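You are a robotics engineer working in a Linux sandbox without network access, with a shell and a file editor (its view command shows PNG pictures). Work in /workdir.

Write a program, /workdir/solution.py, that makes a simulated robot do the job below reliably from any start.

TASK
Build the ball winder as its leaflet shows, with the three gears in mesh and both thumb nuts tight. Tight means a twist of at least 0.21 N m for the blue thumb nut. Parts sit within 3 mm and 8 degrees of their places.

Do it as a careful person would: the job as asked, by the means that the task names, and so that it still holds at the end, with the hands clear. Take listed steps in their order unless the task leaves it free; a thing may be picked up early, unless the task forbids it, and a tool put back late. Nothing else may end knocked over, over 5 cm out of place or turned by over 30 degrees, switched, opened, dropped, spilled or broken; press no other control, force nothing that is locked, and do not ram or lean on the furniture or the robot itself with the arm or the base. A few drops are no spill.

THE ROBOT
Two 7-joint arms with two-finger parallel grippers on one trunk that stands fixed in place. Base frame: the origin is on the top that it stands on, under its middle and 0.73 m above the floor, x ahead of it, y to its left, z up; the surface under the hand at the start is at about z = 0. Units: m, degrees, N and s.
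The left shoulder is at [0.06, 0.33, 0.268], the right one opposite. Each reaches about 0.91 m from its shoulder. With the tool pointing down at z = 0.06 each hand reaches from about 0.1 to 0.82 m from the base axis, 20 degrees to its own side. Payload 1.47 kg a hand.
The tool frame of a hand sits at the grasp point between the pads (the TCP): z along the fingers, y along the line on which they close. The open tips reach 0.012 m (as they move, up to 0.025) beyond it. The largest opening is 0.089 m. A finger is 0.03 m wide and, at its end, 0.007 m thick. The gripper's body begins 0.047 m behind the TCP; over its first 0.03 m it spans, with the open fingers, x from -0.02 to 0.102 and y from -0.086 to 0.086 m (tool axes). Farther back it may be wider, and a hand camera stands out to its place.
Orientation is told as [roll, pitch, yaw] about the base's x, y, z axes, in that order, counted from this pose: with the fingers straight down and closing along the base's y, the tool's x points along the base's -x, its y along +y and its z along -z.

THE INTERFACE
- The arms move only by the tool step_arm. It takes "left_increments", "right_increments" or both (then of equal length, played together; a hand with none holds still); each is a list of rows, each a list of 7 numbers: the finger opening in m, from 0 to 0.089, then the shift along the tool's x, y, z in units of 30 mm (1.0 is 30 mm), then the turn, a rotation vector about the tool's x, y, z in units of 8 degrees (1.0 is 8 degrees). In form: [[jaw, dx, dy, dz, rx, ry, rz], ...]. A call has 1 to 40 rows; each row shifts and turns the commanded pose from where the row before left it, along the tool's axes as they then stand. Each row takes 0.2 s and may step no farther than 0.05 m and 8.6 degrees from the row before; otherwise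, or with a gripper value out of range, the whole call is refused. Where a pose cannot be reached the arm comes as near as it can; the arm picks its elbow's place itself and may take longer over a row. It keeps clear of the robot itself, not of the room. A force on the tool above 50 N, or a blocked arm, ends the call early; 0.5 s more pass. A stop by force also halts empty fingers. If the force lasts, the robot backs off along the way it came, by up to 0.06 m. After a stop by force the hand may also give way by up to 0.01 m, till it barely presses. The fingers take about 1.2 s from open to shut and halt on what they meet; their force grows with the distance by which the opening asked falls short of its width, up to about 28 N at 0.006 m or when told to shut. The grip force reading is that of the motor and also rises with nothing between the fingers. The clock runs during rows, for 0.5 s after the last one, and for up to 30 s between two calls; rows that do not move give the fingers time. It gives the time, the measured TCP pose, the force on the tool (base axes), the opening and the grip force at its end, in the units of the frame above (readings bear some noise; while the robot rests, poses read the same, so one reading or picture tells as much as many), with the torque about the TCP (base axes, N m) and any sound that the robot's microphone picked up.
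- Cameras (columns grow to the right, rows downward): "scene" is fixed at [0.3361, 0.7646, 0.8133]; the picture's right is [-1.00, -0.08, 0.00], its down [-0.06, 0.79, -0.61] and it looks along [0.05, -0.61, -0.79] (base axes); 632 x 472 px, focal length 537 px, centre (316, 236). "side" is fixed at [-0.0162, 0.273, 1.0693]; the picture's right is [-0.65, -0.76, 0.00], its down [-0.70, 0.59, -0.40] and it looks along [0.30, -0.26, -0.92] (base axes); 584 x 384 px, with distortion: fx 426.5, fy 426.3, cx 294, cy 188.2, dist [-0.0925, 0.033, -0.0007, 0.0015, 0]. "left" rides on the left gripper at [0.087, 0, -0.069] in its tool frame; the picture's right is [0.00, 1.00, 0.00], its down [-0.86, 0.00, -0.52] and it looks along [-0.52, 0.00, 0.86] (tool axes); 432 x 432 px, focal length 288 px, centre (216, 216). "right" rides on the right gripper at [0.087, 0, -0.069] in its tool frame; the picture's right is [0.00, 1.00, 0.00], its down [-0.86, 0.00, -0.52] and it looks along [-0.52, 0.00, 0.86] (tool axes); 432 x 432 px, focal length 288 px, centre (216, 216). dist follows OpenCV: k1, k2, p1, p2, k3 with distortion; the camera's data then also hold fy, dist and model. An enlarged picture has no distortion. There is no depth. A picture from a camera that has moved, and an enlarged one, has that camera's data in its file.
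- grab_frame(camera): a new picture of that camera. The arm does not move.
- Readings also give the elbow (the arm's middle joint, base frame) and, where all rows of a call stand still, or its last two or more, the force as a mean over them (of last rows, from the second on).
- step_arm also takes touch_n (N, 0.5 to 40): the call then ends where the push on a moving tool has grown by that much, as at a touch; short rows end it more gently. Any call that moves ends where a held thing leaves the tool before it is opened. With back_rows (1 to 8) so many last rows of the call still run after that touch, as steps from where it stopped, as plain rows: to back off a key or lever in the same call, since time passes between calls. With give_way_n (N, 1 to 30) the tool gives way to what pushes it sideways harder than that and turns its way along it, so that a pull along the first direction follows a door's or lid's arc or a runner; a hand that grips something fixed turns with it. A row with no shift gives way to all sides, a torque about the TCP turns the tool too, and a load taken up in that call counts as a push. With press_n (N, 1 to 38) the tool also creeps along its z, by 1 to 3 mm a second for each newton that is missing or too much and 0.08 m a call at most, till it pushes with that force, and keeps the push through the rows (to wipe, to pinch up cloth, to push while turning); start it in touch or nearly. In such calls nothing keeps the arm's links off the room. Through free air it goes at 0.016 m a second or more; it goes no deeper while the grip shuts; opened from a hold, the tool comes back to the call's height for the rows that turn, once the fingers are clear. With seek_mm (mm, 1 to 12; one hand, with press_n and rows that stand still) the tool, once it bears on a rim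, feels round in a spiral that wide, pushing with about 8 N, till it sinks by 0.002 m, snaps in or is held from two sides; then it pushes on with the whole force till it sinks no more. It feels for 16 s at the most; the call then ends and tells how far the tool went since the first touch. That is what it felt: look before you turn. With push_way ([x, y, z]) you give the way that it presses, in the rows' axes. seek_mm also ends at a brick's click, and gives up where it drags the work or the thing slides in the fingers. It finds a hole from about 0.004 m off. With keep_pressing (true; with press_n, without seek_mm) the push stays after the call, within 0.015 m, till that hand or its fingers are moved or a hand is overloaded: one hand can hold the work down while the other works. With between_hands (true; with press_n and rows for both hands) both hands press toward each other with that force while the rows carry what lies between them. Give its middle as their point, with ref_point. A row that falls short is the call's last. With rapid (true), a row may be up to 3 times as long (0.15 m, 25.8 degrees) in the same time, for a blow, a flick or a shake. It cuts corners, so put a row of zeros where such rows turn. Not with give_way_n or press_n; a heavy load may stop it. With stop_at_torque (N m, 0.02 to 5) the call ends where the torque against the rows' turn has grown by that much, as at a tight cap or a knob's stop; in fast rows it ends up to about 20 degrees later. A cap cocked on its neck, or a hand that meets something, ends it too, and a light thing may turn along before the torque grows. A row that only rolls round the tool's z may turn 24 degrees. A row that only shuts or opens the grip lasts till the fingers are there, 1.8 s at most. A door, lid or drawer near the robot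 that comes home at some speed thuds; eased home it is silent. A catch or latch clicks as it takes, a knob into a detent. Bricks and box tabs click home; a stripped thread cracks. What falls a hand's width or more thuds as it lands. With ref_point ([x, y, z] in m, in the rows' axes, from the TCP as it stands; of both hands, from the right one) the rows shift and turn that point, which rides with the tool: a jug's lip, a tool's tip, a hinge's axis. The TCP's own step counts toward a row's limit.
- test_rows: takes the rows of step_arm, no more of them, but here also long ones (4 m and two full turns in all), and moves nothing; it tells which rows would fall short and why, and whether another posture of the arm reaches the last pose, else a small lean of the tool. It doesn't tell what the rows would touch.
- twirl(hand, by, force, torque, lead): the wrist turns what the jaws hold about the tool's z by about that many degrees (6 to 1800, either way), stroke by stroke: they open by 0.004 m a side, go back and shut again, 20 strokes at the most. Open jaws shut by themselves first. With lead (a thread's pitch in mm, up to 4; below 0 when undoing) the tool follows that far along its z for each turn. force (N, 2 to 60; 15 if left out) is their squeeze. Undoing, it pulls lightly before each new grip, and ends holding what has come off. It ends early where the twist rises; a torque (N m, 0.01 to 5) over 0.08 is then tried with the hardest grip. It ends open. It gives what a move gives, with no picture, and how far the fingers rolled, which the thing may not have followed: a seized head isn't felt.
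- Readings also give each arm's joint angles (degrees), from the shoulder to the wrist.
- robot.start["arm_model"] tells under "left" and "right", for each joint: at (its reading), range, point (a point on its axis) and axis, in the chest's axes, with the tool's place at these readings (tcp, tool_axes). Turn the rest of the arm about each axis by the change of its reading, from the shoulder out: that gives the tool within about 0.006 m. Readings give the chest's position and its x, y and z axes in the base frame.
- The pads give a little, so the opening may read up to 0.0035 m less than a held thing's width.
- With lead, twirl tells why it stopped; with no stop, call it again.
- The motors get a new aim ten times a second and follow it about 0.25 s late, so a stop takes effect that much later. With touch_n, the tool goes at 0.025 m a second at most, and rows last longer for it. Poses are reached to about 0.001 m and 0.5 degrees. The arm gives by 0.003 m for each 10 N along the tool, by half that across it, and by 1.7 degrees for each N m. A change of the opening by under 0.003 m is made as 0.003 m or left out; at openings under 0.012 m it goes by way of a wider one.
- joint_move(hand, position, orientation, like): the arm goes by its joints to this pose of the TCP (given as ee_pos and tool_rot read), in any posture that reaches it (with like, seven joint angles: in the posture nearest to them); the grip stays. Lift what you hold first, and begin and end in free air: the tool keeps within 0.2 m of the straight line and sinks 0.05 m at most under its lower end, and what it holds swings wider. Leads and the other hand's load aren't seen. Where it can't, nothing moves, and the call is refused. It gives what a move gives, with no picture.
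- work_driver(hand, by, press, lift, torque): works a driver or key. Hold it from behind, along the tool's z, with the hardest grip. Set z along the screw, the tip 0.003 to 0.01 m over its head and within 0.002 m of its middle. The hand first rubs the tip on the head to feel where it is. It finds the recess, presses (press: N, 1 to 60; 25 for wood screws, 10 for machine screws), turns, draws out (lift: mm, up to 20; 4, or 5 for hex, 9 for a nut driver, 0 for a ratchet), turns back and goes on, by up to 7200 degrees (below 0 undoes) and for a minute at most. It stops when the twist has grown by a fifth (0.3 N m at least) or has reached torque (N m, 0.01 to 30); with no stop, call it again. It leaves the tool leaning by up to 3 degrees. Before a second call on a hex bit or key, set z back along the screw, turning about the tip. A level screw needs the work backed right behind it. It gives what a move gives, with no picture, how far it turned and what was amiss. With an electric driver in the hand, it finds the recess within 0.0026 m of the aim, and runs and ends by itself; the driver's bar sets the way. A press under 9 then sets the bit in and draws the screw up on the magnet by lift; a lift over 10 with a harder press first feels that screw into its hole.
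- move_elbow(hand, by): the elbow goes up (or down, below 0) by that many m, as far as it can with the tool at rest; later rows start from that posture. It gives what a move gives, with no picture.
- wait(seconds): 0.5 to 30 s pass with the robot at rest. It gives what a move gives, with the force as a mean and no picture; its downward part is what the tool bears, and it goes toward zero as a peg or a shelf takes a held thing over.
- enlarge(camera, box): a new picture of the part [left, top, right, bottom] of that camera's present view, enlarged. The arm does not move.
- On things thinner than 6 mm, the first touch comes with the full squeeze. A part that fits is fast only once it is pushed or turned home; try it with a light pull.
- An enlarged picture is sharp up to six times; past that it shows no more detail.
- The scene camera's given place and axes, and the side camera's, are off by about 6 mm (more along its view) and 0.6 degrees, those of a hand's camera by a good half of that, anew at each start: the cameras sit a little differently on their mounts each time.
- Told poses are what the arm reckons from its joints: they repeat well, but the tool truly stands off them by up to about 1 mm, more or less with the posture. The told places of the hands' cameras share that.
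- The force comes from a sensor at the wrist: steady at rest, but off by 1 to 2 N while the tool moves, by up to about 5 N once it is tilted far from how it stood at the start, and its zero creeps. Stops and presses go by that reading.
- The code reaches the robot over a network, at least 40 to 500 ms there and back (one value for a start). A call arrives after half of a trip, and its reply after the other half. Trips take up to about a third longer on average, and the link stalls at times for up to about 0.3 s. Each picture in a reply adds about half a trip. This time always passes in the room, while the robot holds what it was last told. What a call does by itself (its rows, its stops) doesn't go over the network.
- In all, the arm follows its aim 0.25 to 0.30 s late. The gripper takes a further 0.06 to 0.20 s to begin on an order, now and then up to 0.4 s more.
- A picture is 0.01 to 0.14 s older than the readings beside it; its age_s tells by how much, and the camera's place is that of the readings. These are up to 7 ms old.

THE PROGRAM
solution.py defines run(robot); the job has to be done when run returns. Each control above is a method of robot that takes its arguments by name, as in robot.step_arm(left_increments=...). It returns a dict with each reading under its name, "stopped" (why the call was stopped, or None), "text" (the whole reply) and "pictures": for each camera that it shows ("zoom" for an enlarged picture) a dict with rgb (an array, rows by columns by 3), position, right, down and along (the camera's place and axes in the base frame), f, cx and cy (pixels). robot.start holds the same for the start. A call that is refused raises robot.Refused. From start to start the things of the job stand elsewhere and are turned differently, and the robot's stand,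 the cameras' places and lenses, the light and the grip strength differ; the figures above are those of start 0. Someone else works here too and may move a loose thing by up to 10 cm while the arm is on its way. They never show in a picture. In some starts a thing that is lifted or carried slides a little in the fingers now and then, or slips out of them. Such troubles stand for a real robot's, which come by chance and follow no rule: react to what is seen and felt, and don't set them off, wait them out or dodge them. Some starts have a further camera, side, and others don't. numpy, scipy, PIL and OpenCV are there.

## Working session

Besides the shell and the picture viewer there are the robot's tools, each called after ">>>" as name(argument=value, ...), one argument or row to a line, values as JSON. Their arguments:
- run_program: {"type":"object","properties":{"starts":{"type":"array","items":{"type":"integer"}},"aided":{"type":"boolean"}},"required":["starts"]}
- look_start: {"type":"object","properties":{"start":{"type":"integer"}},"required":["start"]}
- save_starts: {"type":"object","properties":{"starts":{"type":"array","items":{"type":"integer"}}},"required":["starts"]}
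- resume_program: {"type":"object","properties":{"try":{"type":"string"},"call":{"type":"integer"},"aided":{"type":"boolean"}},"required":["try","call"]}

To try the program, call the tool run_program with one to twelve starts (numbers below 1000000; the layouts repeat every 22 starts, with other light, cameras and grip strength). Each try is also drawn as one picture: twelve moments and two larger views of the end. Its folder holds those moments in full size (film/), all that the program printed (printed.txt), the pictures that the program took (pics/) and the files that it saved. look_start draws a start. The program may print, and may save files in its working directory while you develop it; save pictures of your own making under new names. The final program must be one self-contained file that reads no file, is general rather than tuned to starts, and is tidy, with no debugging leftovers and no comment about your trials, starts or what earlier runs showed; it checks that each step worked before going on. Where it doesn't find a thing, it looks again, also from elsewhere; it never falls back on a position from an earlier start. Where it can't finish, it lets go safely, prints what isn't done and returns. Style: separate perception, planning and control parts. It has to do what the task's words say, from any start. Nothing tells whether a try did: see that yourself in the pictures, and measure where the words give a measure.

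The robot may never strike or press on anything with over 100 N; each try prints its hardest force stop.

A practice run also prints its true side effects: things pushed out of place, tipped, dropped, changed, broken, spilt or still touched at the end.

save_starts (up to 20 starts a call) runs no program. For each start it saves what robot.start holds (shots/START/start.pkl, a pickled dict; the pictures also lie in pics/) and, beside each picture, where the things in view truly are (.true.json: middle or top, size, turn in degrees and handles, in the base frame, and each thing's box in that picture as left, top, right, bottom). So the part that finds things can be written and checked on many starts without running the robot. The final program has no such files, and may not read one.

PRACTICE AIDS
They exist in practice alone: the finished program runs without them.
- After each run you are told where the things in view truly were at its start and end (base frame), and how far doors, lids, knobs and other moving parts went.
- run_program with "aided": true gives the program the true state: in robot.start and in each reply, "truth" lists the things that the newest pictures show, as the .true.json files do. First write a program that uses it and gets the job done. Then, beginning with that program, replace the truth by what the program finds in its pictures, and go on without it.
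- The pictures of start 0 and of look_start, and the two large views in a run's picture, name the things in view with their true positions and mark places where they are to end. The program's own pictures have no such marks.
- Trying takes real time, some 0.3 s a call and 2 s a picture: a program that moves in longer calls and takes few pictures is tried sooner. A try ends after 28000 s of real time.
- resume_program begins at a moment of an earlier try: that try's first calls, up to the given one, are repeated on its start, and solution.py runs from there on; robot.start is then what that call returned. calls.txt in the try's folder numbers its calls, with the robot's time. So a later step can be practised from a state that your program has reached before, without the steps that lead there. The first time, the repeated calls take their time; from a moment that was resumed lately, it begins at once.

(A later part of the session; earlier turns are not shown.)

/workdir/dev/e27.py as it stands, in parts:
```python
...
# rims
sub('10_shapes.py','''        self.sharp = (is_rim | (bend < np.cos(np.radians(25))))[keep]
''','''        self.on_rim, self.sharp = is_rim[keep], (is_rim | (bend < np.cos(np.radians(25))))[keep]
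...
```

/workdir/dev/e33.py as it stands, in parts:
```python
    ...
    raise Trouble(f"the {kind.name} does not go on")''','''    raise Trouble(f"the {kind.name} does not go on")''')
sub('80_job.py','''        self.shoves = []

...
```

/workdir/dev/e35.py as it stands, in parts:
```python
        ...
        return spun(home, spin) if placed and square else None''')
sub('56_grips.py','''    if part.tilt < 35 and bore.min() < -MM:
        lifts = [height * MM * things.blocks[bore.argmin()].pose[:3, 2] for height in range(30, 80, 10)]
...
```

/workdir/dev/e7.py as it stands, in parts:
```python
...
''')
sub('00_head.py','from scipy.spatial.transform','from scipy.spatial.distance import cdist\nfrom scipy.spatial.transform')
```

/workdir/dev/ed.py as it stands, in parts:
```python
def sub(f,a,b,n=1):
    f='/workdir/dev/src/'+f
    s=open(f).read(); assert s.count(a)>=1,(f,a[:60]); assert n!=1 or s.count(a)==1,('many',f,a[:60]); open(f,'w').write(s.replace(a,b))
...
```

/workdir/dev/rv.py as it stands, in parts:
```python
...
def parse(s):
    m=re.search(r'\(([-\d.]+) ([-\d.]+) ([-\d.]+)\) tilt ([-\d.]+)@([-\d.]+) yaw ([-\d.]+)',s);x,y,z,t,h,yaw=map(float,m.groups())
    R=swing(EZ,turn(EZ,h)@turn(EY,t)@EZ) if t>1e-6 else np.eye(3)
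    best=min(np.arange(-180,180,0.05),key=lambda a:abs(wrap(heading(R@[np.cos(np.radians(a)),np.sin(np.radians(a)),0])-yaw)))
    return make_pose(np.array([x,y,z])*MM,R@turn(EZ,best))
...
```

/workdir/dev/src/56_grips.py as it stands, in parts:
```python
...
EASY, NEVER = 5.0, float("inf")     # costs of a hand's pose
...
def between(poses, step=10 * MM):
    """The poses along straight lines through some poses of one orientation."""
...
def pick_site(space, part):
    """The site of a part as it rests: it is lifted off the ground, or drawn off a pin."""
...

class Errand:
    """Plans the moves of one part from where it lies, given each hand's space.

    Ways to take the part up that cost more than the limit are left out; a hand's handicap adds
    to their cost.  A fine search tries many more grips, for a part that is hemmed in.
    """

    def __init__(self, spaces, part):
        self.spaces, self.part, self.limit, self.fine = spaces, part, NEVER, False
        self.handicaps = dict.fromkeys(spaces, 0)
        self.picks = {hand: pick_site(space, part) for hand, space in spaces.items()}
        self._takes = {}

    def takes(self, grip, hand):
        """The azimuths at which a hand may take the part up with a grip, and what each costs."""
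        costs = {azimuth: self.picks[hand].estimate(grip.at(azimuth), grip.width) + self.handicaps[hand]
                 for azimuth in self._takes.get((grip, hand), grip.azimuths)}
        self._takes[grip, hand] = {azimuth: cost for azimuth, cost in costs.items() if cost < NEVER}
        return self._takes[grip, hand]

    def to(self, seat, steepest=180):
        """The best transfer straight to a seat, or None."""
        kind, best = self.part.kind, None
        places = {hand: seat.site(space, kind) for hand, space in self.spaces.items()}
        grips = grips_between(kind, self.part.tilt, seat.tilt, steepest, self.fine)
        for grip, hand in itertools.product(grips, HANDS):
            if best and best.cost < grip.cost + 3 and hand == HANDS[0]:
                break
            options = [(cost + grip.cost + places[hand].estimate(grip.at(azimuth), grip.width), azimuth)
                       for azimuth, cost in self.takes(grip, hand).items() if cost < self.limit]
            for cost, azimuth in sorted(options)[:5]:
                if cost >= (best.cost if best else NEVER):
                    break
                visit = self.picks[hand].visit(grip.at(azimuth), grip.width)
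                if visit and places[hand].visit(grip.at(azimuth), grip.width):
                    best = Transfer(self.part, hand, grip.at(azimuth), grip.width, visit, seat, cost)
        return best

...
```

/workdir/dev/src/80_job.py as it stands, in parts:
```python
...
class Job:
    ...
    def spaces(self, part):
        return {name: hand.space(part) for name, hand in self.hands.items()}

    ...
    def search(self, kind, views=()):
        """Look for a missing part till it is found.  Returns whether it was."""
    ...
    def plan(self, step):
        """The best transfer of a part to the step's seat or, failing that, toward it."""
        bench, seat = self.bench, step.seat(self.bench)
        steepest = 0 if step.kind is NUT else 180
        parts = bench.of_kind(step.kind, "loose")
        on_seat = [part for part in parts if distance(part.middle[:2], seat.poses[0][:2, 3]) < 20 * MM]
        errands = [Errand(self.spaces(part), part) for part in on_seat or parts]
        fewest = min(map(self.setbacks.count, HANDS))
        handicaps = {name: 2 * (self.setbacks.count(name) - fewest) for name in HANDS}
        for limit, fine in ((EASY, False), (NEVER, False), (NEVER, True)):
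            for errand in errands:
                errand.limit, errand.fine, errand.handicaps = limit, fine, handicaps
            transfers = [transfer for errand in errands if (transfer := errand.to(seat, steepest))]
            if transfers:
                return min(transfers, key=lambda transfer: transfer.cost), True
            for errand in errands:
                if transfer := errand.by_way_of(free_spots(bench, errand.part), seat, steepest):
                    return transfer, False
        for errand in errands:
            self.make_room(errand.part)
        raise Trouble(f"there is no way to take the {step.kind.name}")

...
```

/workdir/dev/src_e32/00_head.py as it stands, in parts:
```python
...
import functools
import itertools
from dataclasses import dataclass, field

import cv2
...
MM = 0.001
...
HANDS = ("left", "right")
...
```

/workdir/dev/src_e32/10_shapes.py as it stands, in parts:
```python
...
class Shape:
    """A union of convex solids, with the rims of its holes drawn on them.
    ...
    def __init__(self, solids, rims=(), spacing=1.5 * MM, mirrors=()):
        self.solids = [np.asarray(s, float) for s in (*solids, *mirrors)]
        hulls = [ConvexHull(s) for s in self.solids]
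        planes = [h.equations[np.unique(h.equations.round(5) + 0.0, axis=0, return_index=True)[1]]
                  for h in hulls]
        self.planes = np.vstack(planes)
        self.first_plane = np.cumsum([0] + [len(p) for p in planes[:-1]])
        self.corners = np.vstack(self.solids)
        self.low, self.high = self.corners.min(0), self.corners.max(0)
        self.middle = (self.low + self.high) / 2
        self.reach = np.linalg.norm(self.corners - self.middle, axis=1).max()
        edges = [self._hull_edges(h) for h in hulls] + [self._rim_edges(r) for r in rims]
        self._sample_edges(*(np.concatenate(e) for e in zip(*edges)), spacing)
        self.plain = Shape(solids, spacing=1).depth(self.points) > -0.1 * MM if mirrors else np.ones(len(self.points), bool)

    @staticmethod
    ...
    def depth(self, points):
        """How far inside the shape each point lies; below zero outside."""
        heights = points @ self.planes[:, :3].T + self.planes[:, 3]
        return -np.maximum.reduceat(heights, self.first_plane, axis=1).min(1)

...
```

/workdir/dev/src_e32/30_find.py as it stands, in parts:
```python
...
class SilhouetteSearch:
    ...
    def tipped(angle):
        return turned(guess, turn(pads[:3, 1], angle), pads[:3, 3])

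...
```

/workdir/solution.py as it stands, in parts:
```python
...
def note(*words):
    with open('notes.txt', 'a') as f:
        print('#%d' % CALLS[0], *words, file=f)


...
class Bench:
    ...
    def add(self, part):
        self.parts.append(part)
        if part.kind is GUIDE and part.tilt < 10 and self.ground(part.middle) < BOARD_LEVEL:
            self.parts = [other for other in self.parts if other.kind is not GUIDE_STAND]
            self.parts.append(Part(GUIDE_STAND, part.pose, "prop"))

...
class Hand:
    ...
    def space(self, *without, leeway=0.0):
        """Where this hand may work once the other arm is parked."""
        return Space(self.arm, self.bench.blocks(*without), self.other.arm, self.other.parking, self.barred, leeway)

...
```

```bash
cd /workdir/dev; cat > e36.py <<'E'
from ed import *
sub('00_head.py','import itertools\n','import itertools\nimport time\n')
between('56_grips.py','''class Errand:
''','''    def takes(self''','''class Errand:
    """Plans the moves of one part from where it lies, given each hand's space."""
    MOST_SECONDS = 200      # of processor time for one search

    def __init__(self, spaces, part):
        self.spaces, self.part = spaces, part
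        self.picks = {hand: pick_site(space, part) for hand, space in spaces.items()}
        self._takes = {}
        self.begin_search(NEVER, False, dict.fromkeys(spaces, 0))

    def begin_search(self, limit, fine, handicaps):
        """Set the terms of the search.

        Ways to take the part up that cost more than the limit are left out; a hand's handicap adds
        to their cost.  A fine search tries many more grips, for a part that is hemmed in.
        """
        self.limit, self.fine, self.handicaps = limit, fine, handicaps
        self.deadline = time.process_time() + self.MOST_SECONDS

''')
sub('56_grips.py','''            if best and best.cost < grip.cost + 3 and hand == HANDS[0]:
''','''            if best and best.cost < grip.cost + 3 and hand == HANDS[0] or time.process_time() > self.deadline:
''')
sub('80_job.py','''                errand.limit, errand.fine, errand.handicaps = limit, fine, handicaps
''','''                errand.begin_search(limit, fine, handicaps)
''')
sub('10_shapes.py','''        self.plain = Shape(solids, spacing=1).depth(self.points) > -0.1 * MM if mirrors else np.ones(len(self.points), bool)
''','''        self.plain = np.ones(len(self.points), bool)    # which edge samples are not on a mirror
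        if mirrors:
            self.plain = Shape(solids, spacing=1).depth(self.points) > -0.1 * MM
''')
E
python3 e36.py; python3 build.py --final; cd /workdir; awk 'length>120{print FILENAME": "FNR": "length}' solution.py; grep -n -i -E "debug|dbg|trial|start [0-9]|earlier|todo|open\(|pickle|import " solution.py; python3 - <<'E'
import ast,collections,re
s=open('/workdir/solution.py').read();t=ast.parse(s)
words=collections.Counter(re.findall(r'[A-Za-z_]\w*',s))
for n in ast.walk(t):
    if isinstance(n,(ast.FunctionDef,ast.ClassDef)) and words[n.name]<2: print('unused def',n.name)
    if isinstance(n,ast.Name) and isinstance(n.ctx,ast.Store) and words[n.id]<2: print('unused name',n.id,n.lineno)
    if isinstance(n,ast.Attribute) and isinstance(n.ctx,ast.Store) and words[n.attr]<2: print('unused attr',n.attr,n.lineno)
import builtins
top=set(dir(builtins))
for n in t.body:
    if isinstance(n,(ast.FunctionDef,ast.ClassDef)): top.add(n.name)
    elif isinstance(n,(ast.Import,ast.ImportFrom)): top|={(a.asname or a.name) for a in n.names}
    else: top|={x.id for x in ast.walk(n) if isinstance(x,ast.Name) and isinstance(x.ctx,ast.Store)}
def fn(f,outer):
    st={x.id for x in ast.walk(f) if isinstance(x,ast.Name) and isinstance(x.ctx,ast.Store)}
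    ar={x.arg for x in ast.walk(f) if isinstance(x,ast.arg)}|{x.name for x in ast.walk(f) if isinstance(x,(ast.FunctionDef,ast.ExceptHandler)) and x.name}
    ld={x.id for x in ast.walk(f) if isinstance(x,ast.Name) and isinstance(x.ctx,ast.Load)}
    for v in ld-st-ar-outer: print('UNDEFINED',f.name,v)
    for v in st-ld-{'_'}: print('local unused',f.name,v)
    for v in {a.arg for a in f.args.args}-ld-{'self'}: print('arg unused',f.name,v)
    for h in ast.walk(f):
        if isinstance(h,ast.ExceptHandler) and h.name and h.name not in {x.id for x in ast.walk(h) if isinstance(x,ast.Name)}: print('exc unused',f.name,h.name,h.lineno)
for n in t.body:
    if isinstance(n,ast.FunctionDef): fn(n,top)
    if isinstance(n,ast.ClassDef):
        for m in n.body:
            if isinstance(m,ast.FunctionDef): fn(m,top)
E
cat dev/src/20_view.py
```

```text
14:import contextlib
15:import functools
16:import itertools
17:import time
18:from dataclasses import dataclass, field
20:import cv2
21:import numpy as np
22:from scipy.spatial import ConvexHull
23:from scipy.spatial.distance import cdist
24:from scipy.spatial.transform import Rotation
1032:    trials = ([(nearby, pose, 0.75) for pose in (*spins, tipped(4), tipped(-4))]
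1035:    for method, pose, enough in trials:
unused def __post_init__
exc unused try_travel trouble 2492
exc unused recover trouble 3082


# =============================================================================
# PERCEPTION
# =============================================================================

CAMERA_IN_TOOL = make_pose([0.087, 0, -0.069],
                           np.array([[0, 1, 0], unit([-0.8556, 0, -0.5177]),
                                     unit([-0.5177, 0, 0.8556])]).T)
TINTS = np.array([[1, -1, 0], [0, -0.8, 0.8], [0.053, 0.053, 0.053]], np.float32)
EDGE_COLOURS = np.array([[0.2, 0.35, 0.15], [0.9, -0.9, 0], [0.4, 0.4, -0.8]], np.float32)


def tints(rgb):
    """Colours as two ratios, which hardly depend on the light, and a weakly weighted brightness."""
    return np.log(np.asarray(rgb, np.float32) + 8) @ TINTS.T


@functools.cache
def colour_odds(material):
    """How likely the material is to show each colour of a 64 x 64 x 64 table."""
    scatter, *shades = MATERIALS[material]
    shades = tints(shades)
    colours = tints(np.indices((64, 64, 64)).reshape(3, -1).T * 4 + 1.5)
    misses = []
    for start, run in zip(shades, np.diff(shades, axis=0)):
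        share = np.clip((colours - start) @ run / (run @ run), 0, 1)
        misses.append(((colours - start - share[:, None] * run) ** 2).sum(1))
    volume = scatter ** 2 * (distance(shades[0], shades[-1]) + 2.7 * scatter)
    return (1 + np.min(misses, axis=0) / (2 * scatter) ** 2) ** -3 / volume


@functools.cache
def likeness_table(material):
    """From 0 to 1: how much each colour speaks for the material, before each of the BACKDROPS."""
    own = colour_odds(material) + 0.09 * colour_odds("steel") * (material in GLOSSY)
    others = np.max([colour_odds(m) for m in MATERIALS if m != material and m not in BACKDROPS[-1]], axis=0)
    rivals = [0.12 * others + sum(colour_odds(m) for m in grounds if m != material) for grounds in BACKDROPS]
    return np.array([own / (own + rival) for rival in rivals], np.float32)


@dataclass
class Optics:
    """One camera's pose in the tool's frame and its colour gains, and the base's pose once that is known."""
    mount: np.ndarray
    gains: np.ndarray = field(default_factory=lambda: np.ones(3))
    base: np.ndarray = None

    def balance_on_mat(self, views):
        """Set the colour gains so that the mat shows its usual tint."""
        pixels = np.vstack([view.rgb[(view.backdrop == 0) & ~view.hidden][::7] for view in views])
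        cast = np.median(tints(pixels), 0) - tints(MATERIALS["mat"][2])
        self.gains = np.exp(np.linalg.solve(TINTS, -cast * [1, 1, 0]))


def told_pose(picture):
    """The pose of the camera that took a picture, as the robot tells it."""
    axes = np.array([picture["right"], picture["down"], picture["along"]], float).T
    return make_pose(picture["position"], Rotation.from_matrix(axes).as_matrix())


class View:
    """A hand camera's picture, placed by the reading of the tool's pose, so that both share one frame.

    The screens are (shape, pose) pairs of things that stand in the camera's way.
    """

    def __init__(self, picture, optics, tool, screens):
        self.picture, self.optics, self.tool = picture, optics, tool
        self.rgb = picture["rgb"]
        self.f = picture["f"]
        self.centre = np.array([picture["cx"], picture["cy"]]) - 0.5
        self.size = np.array(self.rgb.shape[1::-1])
        self.pose = tool @ optics.mount
        self.screens = [screen for screen in screens if self.may_show(*screen)]
        self._smoothed, self._likeness = {}, {}

    def renewed(self):
        """The same picture under the camera's latest calibration."""
        return View(self.picture, self.optics, self.tool, self.screens)

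    def may_show(self, shape, pose):
        sight = apply(pose, shape.middle) - self.eye
        half_field = angle_between(*self.rays([(0, 0), self.size])) / 2
        size = np.degrees(np.arcsin(min(1, shape.reach / np.linalg.norm(sight))))
        return size == 90 or angle_between(sight, self.rays(self.size / 2)) < half_field + size + 2

    @property
    def eye(self):
        return self.pose[:3, 3]

    def project(self, points):
        local = (np.asarray(points) - self.eye) @ self.pose[:3, :3]
        return self.centre + self.f * local[..., :2] / np.maximum(local[..., 2:], 1e-3)

    def rays(self, pixels):
        flat = (np.asarray(pixels, float) - self.centre) / self.f
        return unit(np.concatenate([flat, np.ones_like(flat[..., :1])], -1) @ self.pose[:3, :3].T)

    def on_level(self, pixels, z):
        rays = self.rays(pixels)
        return self.eye + rays * (z - self.eye[2]) / np.minimum(rays[..., 2:], -1e-3)

    def inside(self, pixels, border=2):
        return ((pixels >= border) & (pixels <= self.size - 1 - border)).all(-1)

    def scale(self, point):
        """Pixels per metre at a point."""
        return self.f / max((point - self.eye) @ self.pose[:3, 2], 1e-3)

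    def smoothed(self, sigma):
        """The picture as brightness and two colour differences, blurred."""
        if sigma not in self._smoothed:
            opponent = self.rgb.astype(np.float32) @ EDGE_COLOURS.T
            self._smoothed[sigma] = cv2.GaussianBlur(opponent, (0, 0), sigma)
        return self._smoothed[sigma]

    def likeness(self, material):
        if material not in self._likeness:
            self._likeness = {material: likeness_table(material).ravel()[self.colour_numbers]}
        return self._likeness[material]

    def colour_numbers(self):
        """Each pixel's place in a likeness table."""
        soft = cv2.GaussianBlur(self.rgb, (0, 0), 0.8)
        balanced = np.clip(np.where(soft > 250, soft, (soft + 8.0) * self.optics.gains - 8), 0, 255)
        return np.dstack([self.backdrop, balanced // 4]).astype(np.int32) @ 64 ** np.arange(3, -1, -1, np.int32)

    def backdrop(self):
        """For each pixel, which of the BACKDROPS it shows where no part stands."""
        labels = np.full(self.rgb.shape[:2], len(BACKDROPS) - 1, np.uint8)
        if self.optics.base is not None:
            pixels = np.indices(labels.shape)[::-1].transpose(1, 2, 0)
            off_mat = beyond(MAT_AREA, self.optics.base, self.on_level(pixels, MAT_LEVEL))
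            labels[off_mat < -2 * MM], labels[off_mat > 6 * MM] = 0, 1
            labels[self.mask([(BASE_SHAPE, self.optics.base)], MM)] = len(BACKDROPS) - 1
        return labels

    def mask(self, things, grow=0.0, above=-1.0):
        """The silhouette, grown by some metres, of what reaches above a level of some (shape, pose) pairs."""
        mask = np.zeros(self.rgb.shape[:2], np.uint8)
        for shape, pose in things:
            if not self.may_show(shape, pose):
                continue
            rim = int(round(2 * grow * min(self.scale(apply(pose, shape.middle)), 25 * self.f)))
            for solid in shape.solids:
                corners = apply(pose, solid)
                if corners[:, 2].max() > above and ((corners - self.eye) @ self.pose[:3, 2]).min() > 3 * MM:
                    paint_hull(mask, self.project(corners), rim)
        return mask > 0

    def free(self, screens, ground, grow=0.0):
        """The pixels in which nothing known can hide a thing that lies at a ground level."""
        return ~(self.hidden | self.mask(screens, grow, ground + 5 * MM))

    def hidden(self):
        return self.mask(self.screens, 2.5 * MM)


def paint_hull(mask, pixels, rim=0):
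    hull = cv2.convexHull((np.clip(pixels, -5e4, 5e4) * 8).round().astype(np.int32))
    cv2.fillConvexPoly(mask, hull, 1, shift=3)
    if rim > 1:
        cv2.polylines(mask, [hull], True, 1, rim, shift=3)


def sample(image, pixels):
    pixels = pixels.astype(np.float32)
    return cv2.remap(image, pixels[..., 0], pixels[..., 1], cv2.INTER_LINEAR,
                     borderMode=cv2.BORDER_REPLICATE)


@dataclass
class Edges:
    """The edges of a shape that one view should show."""
    index: np.ndarray      # which of the shape's edge samples
    points: np.ndarray
    pixels: np.ndarray
    normals: np.ndarray    # across the edge in the picture; outward on the outline
    outline: np.ndarray
    weights: np.ndarray    # length in pixels that each sample stands for
    plain: np.ndarray      # false on mirrors


def screens_before(view, shape, pose, screens, margin=0.0):
    """Those of the view's own screens, and of the given ones, that may hide some of a shape."""
    middle = apply(pose, shape.middle)
    return [(other, place) for other, place in (*view.screens, *screens)
            if other.may_hide(*apply(inverse(place), [view.eye, middle]), shape.reach + margin)]


def expected_edges(view, shape, pose, screens):
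    index, outline = shape.visible_edges(apply(inverse(pose), view.eye))
    points = apply(pose, shape.points[index])
    pixels = view.project(points)
    keep = view.inside(pixels, 3)
    for other, place in screens:
        local = inverse(place)
        keep[keep] = ~other.crossings(apply(local, view.eye), apply(local, points[keep]), 0.25 * MM)[0]
    index, outline, points, pixels = index[keep], outline[keep], points[keep], pixels[keep]
    steps = (shape.tangents[index] * shape.lengths[index, None]) @ pose[:3, :3].T
    along = view.project(points + steps) - pixels
    normals = unit(along[:, ::-1] * [1, -1])
    outward = (shape.left[index] + shape.right[index]) @ pose[:3, :3].T
    flip = ((view.project(points + 0.1 * MM * outward) - pixels) * normals).sum(1) < 0
    normals[flip] *= -1
    return Edges(index, points, pixels, normals, outline, np.linalg.norm(along, axis=1), shape.plain[index])


def edge_profiles(view, edges, reach):
    """Look across each expected edge, up to reach pixels away.

    Returns the offsets and pixels looked at, the contrast at each, and how strong an edge peaks there.
    """
    step = 1.0 if reach > 5 else 0.5
    offsets = np.arange(-reach - 2 * step, reach + 2.1 * step, step)
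    line = edges.pixels[:, None] + offsets[:, None] * edges.normals[:, None]
    side = (edges.normals[:, ::-1] * [1, -1])[:, None]
    image = view.smoothed(1.5 if reach > 5 else 0.9)
    before, after = sample(image, line - 1.2 * side), sample(image, line + 1.2 * side)
    colours = (before + after) / 2
    gain = np.sqrt(60 / (colours[:, 1:-1, 0] + 25))
    across = np.linalg.norm(colours[:, 2:] - colours[:, :-2], axis=2) / (2 * step) * gain
    lengthways = np.linalg.norm(after - before, axis=2)[:, 1:-1] / 2.4 * gain
    peaks = (across[:, 1:-1] >= across[:, :-2]) & (across[:, 1:-1] > across[:, 2:])
    return offsets[2:-2], line[:, 2:-2], across, np.maximum(across - 1.5 * lengthways, 0)[:, 1:-1] * peaks


def edge_quality(strength):
    return strength ** 2 / (strength ** 2 + 4.0)


def find_edges(view, edges, reach, colour=None):
    """Look across each expected edge for the real one, up to reach pixels away.

    With a colour, only the outline counts: where that material ends or, for the mat, begins.
    Returns the offsets in pixels and a confidence from 0 to 1.
    """
    offsets, line, across, strength = edge_profiles(view, edges, reach)
    step, quality = offsets[1] - offsets[0], edge_quality(strength)
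    merit = quality * (1 + strength) ** 0.3 * np.exp(-0.5 * (offsets / (0.6 * reach)) ** 2)
    if colour:
        inside = (sample(view.likeness(colour), line) - 0.5) * (-1 if colour == "mat" else 1)
        gain = np.cumsum(inside, axis=1) * step
        quality *= edges.outline[:, None] * np.exp((gain - gain.max(1, keepdims=True)) / 2.5)
        merit = quality * (1 + strength) ** 0.3
    best = merit.argmax(1)
    rows = np.arange(len(best))
    low, peak, high = (across[rows, best + k] for k in range(3))
    fraction = np.clip(0.5 * (low - high) / np.minimum(low - 2 * peak + high, -1e-6), -0.5, 0.5)
    return offsets[best] + fraction * step, quality[rows, best]


def edge_gradients(view, edges):
    """How each edge sample moves across its edge, in pixels, as its point moves."""
    local = (edges.points - view.eye) @ view.pose[:3, :3]
    slope = -(edges.normals * local[:, :2]).sum(1) / local[:, 2]
    return (np.column_stack([edges.normals, slope]) * view.f / local[:, 2:]) @ view.pose[:3, :3].T


def edge_weights(edges, offsets, confidence, reach):
    agreement = 1 / (1 + (offsets / (0.35 * reach)) ** 2)
    return confidence * agreement * np.minimum(edges.weights, 12) / 12 * np.where(edges.outline, 1, 0.6)
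```

```bash
cd /workdir; cat dev/src/24_fit.py dev/src/50_arm.py
```

```text
def twisted(twist):
    """The pose that a shift, twist[:3], and a rotation vector, twist[3:], lead to."""
    return make_pose(twist[:3], rotation(twist[3:]))


WOBBLE = 0.5 * MM           # how far the tool stands off its told pose, posture by posture
MOUNT_SPREAD = np.array([3 * MM, 3 * MM, 6 * MM, 0.006, 0.006, 0.006])


def spread(sideways, upward, tilt, spin):
    """How far a pose may be off, along and about its own axes, in mm and degrees."""
    return np.concatenate([np.array([sideways, sideways, upward]) * MM, np.radians([tilt, tilt, spin])])


class Fit:
    """Brings a shape's edges onto the edges in some views, by least squares.

    The doubt holds along and about the axes of a frame, by default at the
    shape's middle.  Riders are further (shape, pose) pairs that move with it.
    Besides the pose the fit finds each view's wobble and, when calibrating, a
    correction to the mount of the camera that took the views.
    """

    def __init__(self, shape, pose, views, doubt, screens=(), frame=None, riders=(),
                 wobble=WOBBLE, calibrating=False):
        self.pieces, self.views = [(shape, pose), *riders], views
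        self.frame = pose @ make_pose(shape.middle) if frame is None else frame
        self.screens = [[screens_before(view, *piece, [*screens, *self.pieces[:i], *self.pieces[i + 1:]], doubt[0])
                         for i, piece in enumerate(self.pieces)] for view in views]
        mount = MOUNT_SPREAD if calibrating else np.zeros(6)
        self.prior = np.maximum(np.concatenate([doubt, mount, np.full(3 * len(views), wobble)]), 1e-7) ** -2.0
        self.values = np.zeros(len(self.prior))
        self.support = self.seen = 0.0

    @property
    def motion(self):
        return self.frame @ twisted(self.values[:6]) @ inverse(self.frame)

    @property
    def pose(self):
        return self.motion @ self.pieces[0][1]

    @property
    def mount_change(self):
        return twisted(self.values[6:12])

    def motion_in(self, number):
        """How the shape seems to have moved, as seen in one of the views."""
        camera = self.views[number].pose
        wobbled = shifted(self.motion, self.values[12 + 3 * number:15 + 3 * number])
        return camera @ inverse(self.mount_change) @ inverse(camera) @ wobbled

    def _edges(self, body=None):
        """For each view and piece: the edges expected, the pixels per metre there, and their rows."""
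        for number, (view, screens) in enumerate(zip(self.views, self.screens)):
            for (shape, pose), before in zip(self.pieces, screens):
                edges = expected_edges(view, body or shape, self.motion_in(number) @ pose, before)
                if len(edges.points) >= 5:
                    yield view, edges, view.scale(edges.points.mean(0)), self._rows(number, edges)

    def search(self, limits):
        """Try a grid of motions within these limits, and take the one that meets the most edges."""
        lever = np.repeat([1, self.pieces[0][0].reach], 3)
        counts = np.ceil(limits * lever / (0.3 * MM))
        while np.prod(2 * counts + 1) > 5000:
            counts = np.ceil(counts * 0.9 - 0.5).clip(counts > 0)
        grid = np.array(list(itertools.product(*(np.arange(-n, n + 1) * limit / max(n, 1)
                                                 for n, limit in zip(counts, limits)))), np.float32)
        tolerance = 0.6 * (limits * lever / np.maximum(counts, 1)).max()
        votes = np.zeros(len(grid))
        for view, edges, scale, rows in self._edges():
            moves = rows[:, :6].astype(np.float32) @ grid.T
            offsets, _, _, strength = edge_profiles(view, edges, float(np.abs(moves).max()) + 2)
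            step = offsets[1] - offsets[0]
            blur = np.hypot(tolerance * scale, 0.7) / step
            met = cv2.GaussianBlur(edge_quality(strength), (int(2.5 * blur) * 2 + 1, 1), blur) * blur
            index = ((moves - offsets[0]) / step + 0.5).astype(np.int32)
            share = edges.weights / scale * np.where(edges.outline, 1, 0.6)
            votes += share @ np.take_along_axis(np.minimum(met, 0.4), index, axis=1)
        votes *= 1 - 0.04 * ((grid / np.maximum(limits, 1e-9)) ** 2).sum(1)
        self.values[:6] += grid[votes.argmax()] * (votes.max() > 0)
        return self

    def refine(self, *reaches_mm, colour=None, body=None):
        """One step for each reach, the distance within which edges are looked for.

        With a colour, only the outline counts; with a body, only that piece of the shape.
        """
        for reach in reaches_mm:
            normal, pull = np.diag(self.prior), -self.prior * self.values
            matched = self.seen = 0.0
            for view, edges, scale, rows in self._edges(body):
                pixels = max(2.0, reach * MM * scale)
                offsets, confidence = find_edges(view, edges, pixels, colour)
                weights = edge_weights(edges, offsets, confidence, pixels)
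                normal += rows.T @ (rows * weights[:, None])
                pull += rows.T @ (weights * offsets)
                share = edges.weights / scale * np.where(edges.outline, 1, 0.3)
                met = confidence * np.exp(-0.5 * (offsets / (0.6 + 0.15 * MM * scale)) ** 2)
                matched += share @ met
                self.seen += share @ np.where(edges.plain, 1, np.sqrt(met))
            self.values = self.values + np.linalg.solve(normal, pull)
            self.support = matched / max(self.seen, 1e-9)
            self.errors = np.sqrt(np.diag(np.linalg.inv(normal)))  #DBG
        return self

    def _rows(self, number, edges):
        """How each edge sample moves in a view as each of the values changes."""
        view = self.views[number]
        slopes, own, camera = edge_gradients(view, edges), self.frame[:3, :3], view.pose[:3, :3]
        pivot = self.frame[:3, 3] + own @ self.values[:3]
        rows = np.zeros((len(slopes), len(self.values)))
        rows[:, :12] = np.hstack([slopes @ own, np.cross(edges.points - pivot, slopes) @ own,
                                  -slopes @ camera, -np.cross(edges.points - view.eye, slopes) @ camera])
        rows[:, 12 + 3 * number:15 + 3 * number] = slopes
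        return rows


# =============================================================================
# PLANNING
# =============================================================================

TOOL_DOWN = np.diag([-1.0, 1.0, -1.0])


def tool_down(yaw=0.0, pitch=0.0):
    return turn(EZ, yaw) @ turn(EY, pitch) @ TOOL_DOWN


def turns_about(axis, radians):
    """A stack of rotation matrices about the y (1) or z (2) axis."""
    i, j = (axis + 1) % 3, (axis + 2) % 3
    out = np.zeros(np.shape(radians) + (3, 3))
    out[..., axis, axis] = 1
    out[..., i, i] = out[..., j, j] = np.cos(radians)
    out[..., j, i] = np.sin(radians)
    out[..., i, j] = -out[..., j, i]
    return out


class Arm:
    """Kinematics of one arm.  Stretched upright, its joints turn about z and y by turns."""

    def __init__(self, model, chest):
        self.limits = np.array(model["range"], float)
        undo, points, axes = np.eye(4), [], []
        for point, axis, angle in zip(np.array(model["point"]), model["axis"], model["at"]):
            points.append(apply(undo, point) + chest)
            axes.append(undo[:3, :3] @ axis)
            undo = undo @ turned(np.eye(4), turn(axis, -angle), point)
        self.signs = np.sign(np.sum(axes, axis=1))
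        self.shoulder, elbow, wrist = points[1], points[3], points[5]
        self.upper, self.fore = elbow - self.shoulder, wrist - elbow
        self.hand = apply(undo, model["tcp"]) + chest - wrist
        self.upright_tool = turn(EZ, 180)

    def links(self, joints):
        """Rotations of the seven links, and the elbow, wrist and TCP, for many postures."""
        angles = np.radians(np.atleast_2d(joints) * self.signs)
        frames = [turns_about(2, angles[:, 0])]
        for i in range(1, 7):
            frames.append(frames[-1] @ turns_about(1 if i % 2 else 2, angles[:, i]))
        elbow = self.shoulder + frames[2] @ self.upper
        wrist = elbow + frames[3] @ self.fore
        return frames, elbow, wrist, wrist + frames[5] @ self.hand

    def tools(self, joints):
        frames, _, _, tcp = self.links(joints)
        poses = np.tile(np.eye(4), (len(tcp), 1, 1))
        poses[:, :3, :3], poses[:, :3, 3] = frames[6] @ self.upright_tool, tcp
        return poses

    def postures(self, tool, step=3.0):
        """Joint angles that put the tool at a pose, sampled along the last joint's range."""
        last = np.radians(np.arange(-171, 171.1, step))
        sixth = tool[:3, :3] @ self.upright_tool @ turns_about(2, -last)
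        span = tool[:3, 3] - sixth @ self.hand - self.shoulder
        upper, fore = self.upper[[2, 0]] @ [1, 1j], self.fore[[2, 0]] @ [1, 1j]
        length = np.linalg.norm(span, axis=1)
        cosine = (length ** 2 - abs(upper) ** 2 - abs(fore) ** 2) / (2 * abs(upper) * abs(fore))
        bend = np.arccos(np.clip(cosine, -1, 1)) + np.angle(upper / fore)
        chord = upper * np.exp(-1j * bend) + fore
        local = np.einsum("nji,nj->ni", sixth, span)
        sine = local[:, 1] / np.where(abs(chord.imag) < 1e-9, 1e-9, chord.imag)
        usable = (abs(cosine) < 1) & (abs(sine) < 1)
        last, sixth, bend, chord, local, sine = (
            np.concatenate([v[usable]] * 2) for v in (last, sixth, bend, chord, local, sine))
        roll = -np.arcsin(sine)
        roll[len(roll) // 2:] = np.pi - roll[len(roll) // 2:]
        nod = np.arctan2(chord.imag * np.cos(roll), chord.real) - np.arctan2(local[:, 0], local[:, 2])
        third = sixth @ turns_about(1, -nod) @ turns_about(2, -roll) @ turns_about(1, -bend)
        lift = np.arccos(np.clip(third[:, 2, 2], -1, 1))
        first = np.arctan2(third[:, 1, 2], third[:, 0, 2])
        twist = np.arctan2(third[:, 2, 1], -third[:, 2, 0])
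        rest = [bend, roll, nod, last]
        joints = np.degrees(np.vstack([np.column_stack([first, lift, twist] + rest),
                                       np.column_stack([first + np.pi, -lift, twist + np.pi] + rest)]))
        centres = self.limits.mean(1)
        joints = wrap(joints * self.signs - centres) + centres
        return joints[self.slack(joints) > 2]

    def slack(self, joints):
        """Degrees left to the nearest joint limit."""
        return np.minimum(joints - self.limits[:, 0], self.limits[:, 1] - joints).min(-1)

    def balls(self, joints):
        """Centres of the balls in LINK_BALLS, for many postures."""
        frames, elbow, wrist, tcp = self.links(joints)
        origins = [self.shoulder] * 3 + [elbow, wrist, wrist, tcp]
        frames[6] = frames[6] @ self.upright_tool
        mirror = np.array([1, self.signs[0], 1])
        return np.stack([origins[link] + frames[link] @ (centre * mirror)
                         for link, centre in zip(BALL_LINKS, BALL_CENTRES)], 1)


# Balls that enclose the right arm's links (the left is its mirror image):
# link, centre in the link's axes and radius, in mm.
LINK_BALLS = np.array([
    (0, 0, 0, 0, 54), (1, 0, 70, 0, 54), (1, 0, 70, 55, 54), (1, 0, 70, 115, 56),
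    (1, 0, 5, 120, 52), (2, 0, 0, 180, 50), (2, 25, 0, 240, 52), (2, 52, 0, 293, 52),
    (3, 0, -70, 0, 52), (3, -40, -68, 40, 52), (3, -77, -65, 85, 52), (3, -77, 0, 90, 48),
    (3, -77, 0, 145, 46), (4, 0, 0, -150, 44), (4, 0, -45, -100, 40), (4, 0, -65, -50, 38),
    (4, 0, -58, 0, 44), (5, 0, 0, 0, 48), (5, -76, 0, -20, 48), (5, -76, 0, 40, 45),
    (6, 0, 0, -175, 46), (6, 0, 18, -122, 44), (6, 0, -18, -122, 44), (6, 0, 28, -72, 38),
    (6, 0, -28, -72, 38), (6, 92, 0, -81, 23), (6, -42, 0, -100, 26), (6, 0, 30, -8, 32),
    (6, 0, -30, -8, 32)], float)
BALL_LINKS = LINK_BALLS[:, 0].astype(int)
BALL_CENTRES, BALL_RADII = LINK_BALLS[:, 1:4] * MM, LINK_BALLS[:, 4] * MM
BALL_PAIRS = np.array([(i, j) for i, j in itertools.combinations(range(len(LINK_BALLS)), 2)
                       if BALL_LINKS[j] - BALL_LINKS[i] >= 3
                       or (BALL_LINKS[i], BALL_LINKS[j]) == (4, 6) and LINK_BALLS[j, 3] > -150]).T
```

```bash
cd /workdir/dev; cat ed.py; grep -n "except Trouble as trouble" -A4 src/*.py; grep -n "trials" src/*.py
```

```text
def sub(f,a,b,n=1):
    f='/workdir/dev/src/'+f
    s=open(f).read(); assert s.count(a)>=1,(f,a[:60]); assert n!=1 or s.count(a)==1,('many',f,a[:60]); open(f,'w').write(s.replace(a,b))
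def between(f,a,b,new):
    f='/workdir/dev/src/'+f
    s=open(f).read(); i=s.index(a); j=s.index(b,i) if b else len(s); open(f,'w').write(s[:i]+new+s[j:])
src/72_look.py:14:        except Trouble as trouble:
src/72_look.py-15-            note('try_travel', trouble)  #DBG
src/72_look.py-16-            if hand.load:
src/72_look.py-17-                raise
src/72_look.py-18-    return False
--
src/80_job.py:205:                except Trouble as trouble:
src/80_job.py-206-                    note('RECOVER', trouble)  #DBG
src/80_job.py-207-                    continue
src/80_job.py-208-
src/80_job.py-209-    def check_seat(self, step):
--
src/80_job.py:224:            except Trouble as trouble:
src/80_job.py-225-                note('TROUBLE', trouble)  #DBG
src/80_job.py-226-                last = str(trouble)
src/80_job.py-227-                self.recover()
src/80_job.py-228-                if isinstance(trouble, Dropped):
--
src/80_job.py:237:            except Trouble as trouble:
src/80_job.py-238-                print(f"The {hand.name} arm is not parked: {trouble}")
src/80_job.py-239-
src/80_job.py-240-
src/80_job.py-241-def run(robot):
src/30_find.py:198:    trials = ([(nearby, pose, 0.75) for pose in (*spins, tipped(4), tipped(-4))]
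src/30_find.py:201:    for method, pose, enough in trials:
```

```bash
cd /workdir/dev; sed -n 1,20p src/72_look.py; sed -n 185,245p src/80_job.py; sed -n 185,215p src/30_find.py
```

```text
BASE_VIEWS = ((0.27, 0, 0), (0.26, -60, 35), (0.26, 60, 35), (0.27, 0, 50))     # reach, yaw, tilt
SURVEY_VIEWS = ([(-0.055, y, 0) for y in (0.09, 0.27, 0.44)]                    # x and y from the base, tilt
                + [(0.155, y, 18) for y in (0.44, 0.27, 0.09)])


def try_travel(hand, postures):
    """Go to the first of some postures that can be reached.  Returns whether one could."""
    for posture in postures:
        try:
            hand.travel(posture)
            return True
        except Trouble as trouble:
            note('try_travel', trouble)  #DBG
            if hand.load:
                raise
    return False


        kind, spots = load.part.kind, free_spots(self.bench, load.part, 6)
        seats = (standing_seats(kind, spots[:3])
                 + [seat for tilt in kind.lies for seat in resting_seats(kind, spots[:3], tilt)]
                 + [seat_as_held(kind, spot, load.in_hand, load.width) for spot in spots])
        seat = next(filter(hand.visit, seats), None)
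        if seat is None:
            raise Trouble(f"there is no room to put the {kind.name} down")
        set_down(hand, seat)

    def recover(self):
        """Leave both hands empty and up in the air."""
        for hand in self.hands.values():
            for attempt in range(4):
                try:
                    if attempt % 2:
                        hand.step_aside()
                    hand.rise()
                    if hand.load:
                        self.lay_aside(hand)
                    break
                except Trouble as trouble:
                    note('RECOVER', trouble)  #DBG
                    continue

    def check_seat(self, step):
        """After a part was lost over its seat, look whether it is caught there."""
        bench, kind = self.bench, step.kind
        home, place = step.home_pose(bench, np.eye(4)), bench.traces[kind.name]
        if distance(place[:2], home[:2, 3]) < 0.06:
            if part := find_on_seat(self.hand_near(place), kind, Seat([home], step.entry * MM, home[:3, 2])):
                bench.add(part)

    def carry_out(self, step):
        note('=====', step.title)  #DBG
        last, self.setbacks = "it was not got into place", []
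        for _ in range(self.PATIENCE):
            try:
                if self.attempt(step):
                    return
            except Trouble as trouble:
                note('TROUBLE', trouble)  #DBG
                last = str(trouble)
                self.recover()
                if isinstance(trouble, Dropped):
                    self.check_seat(step)
        raise Impasse(last)

    def stand_back(self):
        self.recover()
        for hand in self.hands.values():
            try:
                hand.park()
            except Trouble as trouble:
                print(f"The {hand.name} arm is not parked: {trouble}")


def run(robot):
    job, done = Job(robot), 0
    try:
        job.get_ready()
        for step in STEPS:
    def fit_from(pose, slack=1):
        return Fit(kind.shape, pose, [view], slack * doubt, screens, pads, wobble=0)

    def nearby(pose):
        return fit_from(pose).search(spread(2, 3, 0, 0)).refine(1, 1, 0.7, 0.5, 0.3)

    def slid(pose):
        return nearby(fit_from(pose, 4).search(np.array([8 * MM, 0, 12 * MM, 0, 0.1, 0])).refine(2, 1.5, 1).pose)

    def tipped(angle):
        return turned(guess, turn(pads[:3, 1], angle), pads[:3, 3])

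    spins = [spun(guess, a * 90 / kind.teeth) for a in (1, -1, 2)] if kind.teeth else []
    trials = ([(nearby, pose, 0.75) for pose in (*spins, tipped(4), tipped(-4))]
              + [(slid, pose, 0.58) for pose in (guess, *spins, *map(tipped, (10, -10, 20, -20, 35, -35)))])
    best = nearby(guess)
    for method, pose, enough in trials:
        if best.support < enough:
            fit = method(pose)
            chance = 0.03 + 0.004 * angle_between(fit.pose[:3, 2], best.pose[:3, 2]) + 4 * MM / (fit.seen + MM)
            best = fit if fit.support > best.support + chance else best
    if kind is CRANK_GEAR:
        best = nearby(turned_to_marker(kind, best.pose, [view], screens))
    unscreened = Fit(kind.shape, best.pose, [view], doubt).refine(0.5)
    return best.pose if best.support > 0.4 and best.seen > 0.5 * unscreened.seen else None


class GroundMap:
    """What the views say about each spot of the bench; ground gives the level under any points."""

    def __init__(self, frame, xs, ys, cell, ground):
```

```bash
cd /workdir/dev; cat > e37.py <<'EOF'
from ed import sub
sub('72_look.py', """        except Trouble as trouble:
            note('try_travel', trouble)  #DBG
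""", """        except Trouble:
""")
sub('80_job.py', """                except Trouble as trouble:
                    note('RECOVER', trouble)  #DBG
                    continue
""", """                except Trouble:
                    continue
""")
sub('30_find.py', """    trials = ([(nearby, pose, 0.75) for pose in (*spins, tipped(4), tipped(-4))]
              + [(slid, pose, 0.58) for pose in (guess, *spins, *map(tipped, (10, -10, 20, -20, 35, -35)))])
""", """    searches = ([(nearby, pose, 0.75) for pose in (*spins, tipped(4), tipped(-4))]
                + [(slid, pose, 0.58) for pose in (guess, *spins, *map(tipped, (10, -10, 20, -20, 35, -35)))])
""")
sub('30_find.py', "in trials:", "in searches:")
EOF
python3 e37.py; python3 build.py --final; cd ..; python3 -c "import ast;ast.parse(open('solution.py').read())"; wc -l solution.py; awk 'length>120' solution.py | wc -l; grep -n "DBG\|note(" solution.py | head; cp solution.py dev/solution_e37_final.py
```

```text
3125 solution.py
0
```

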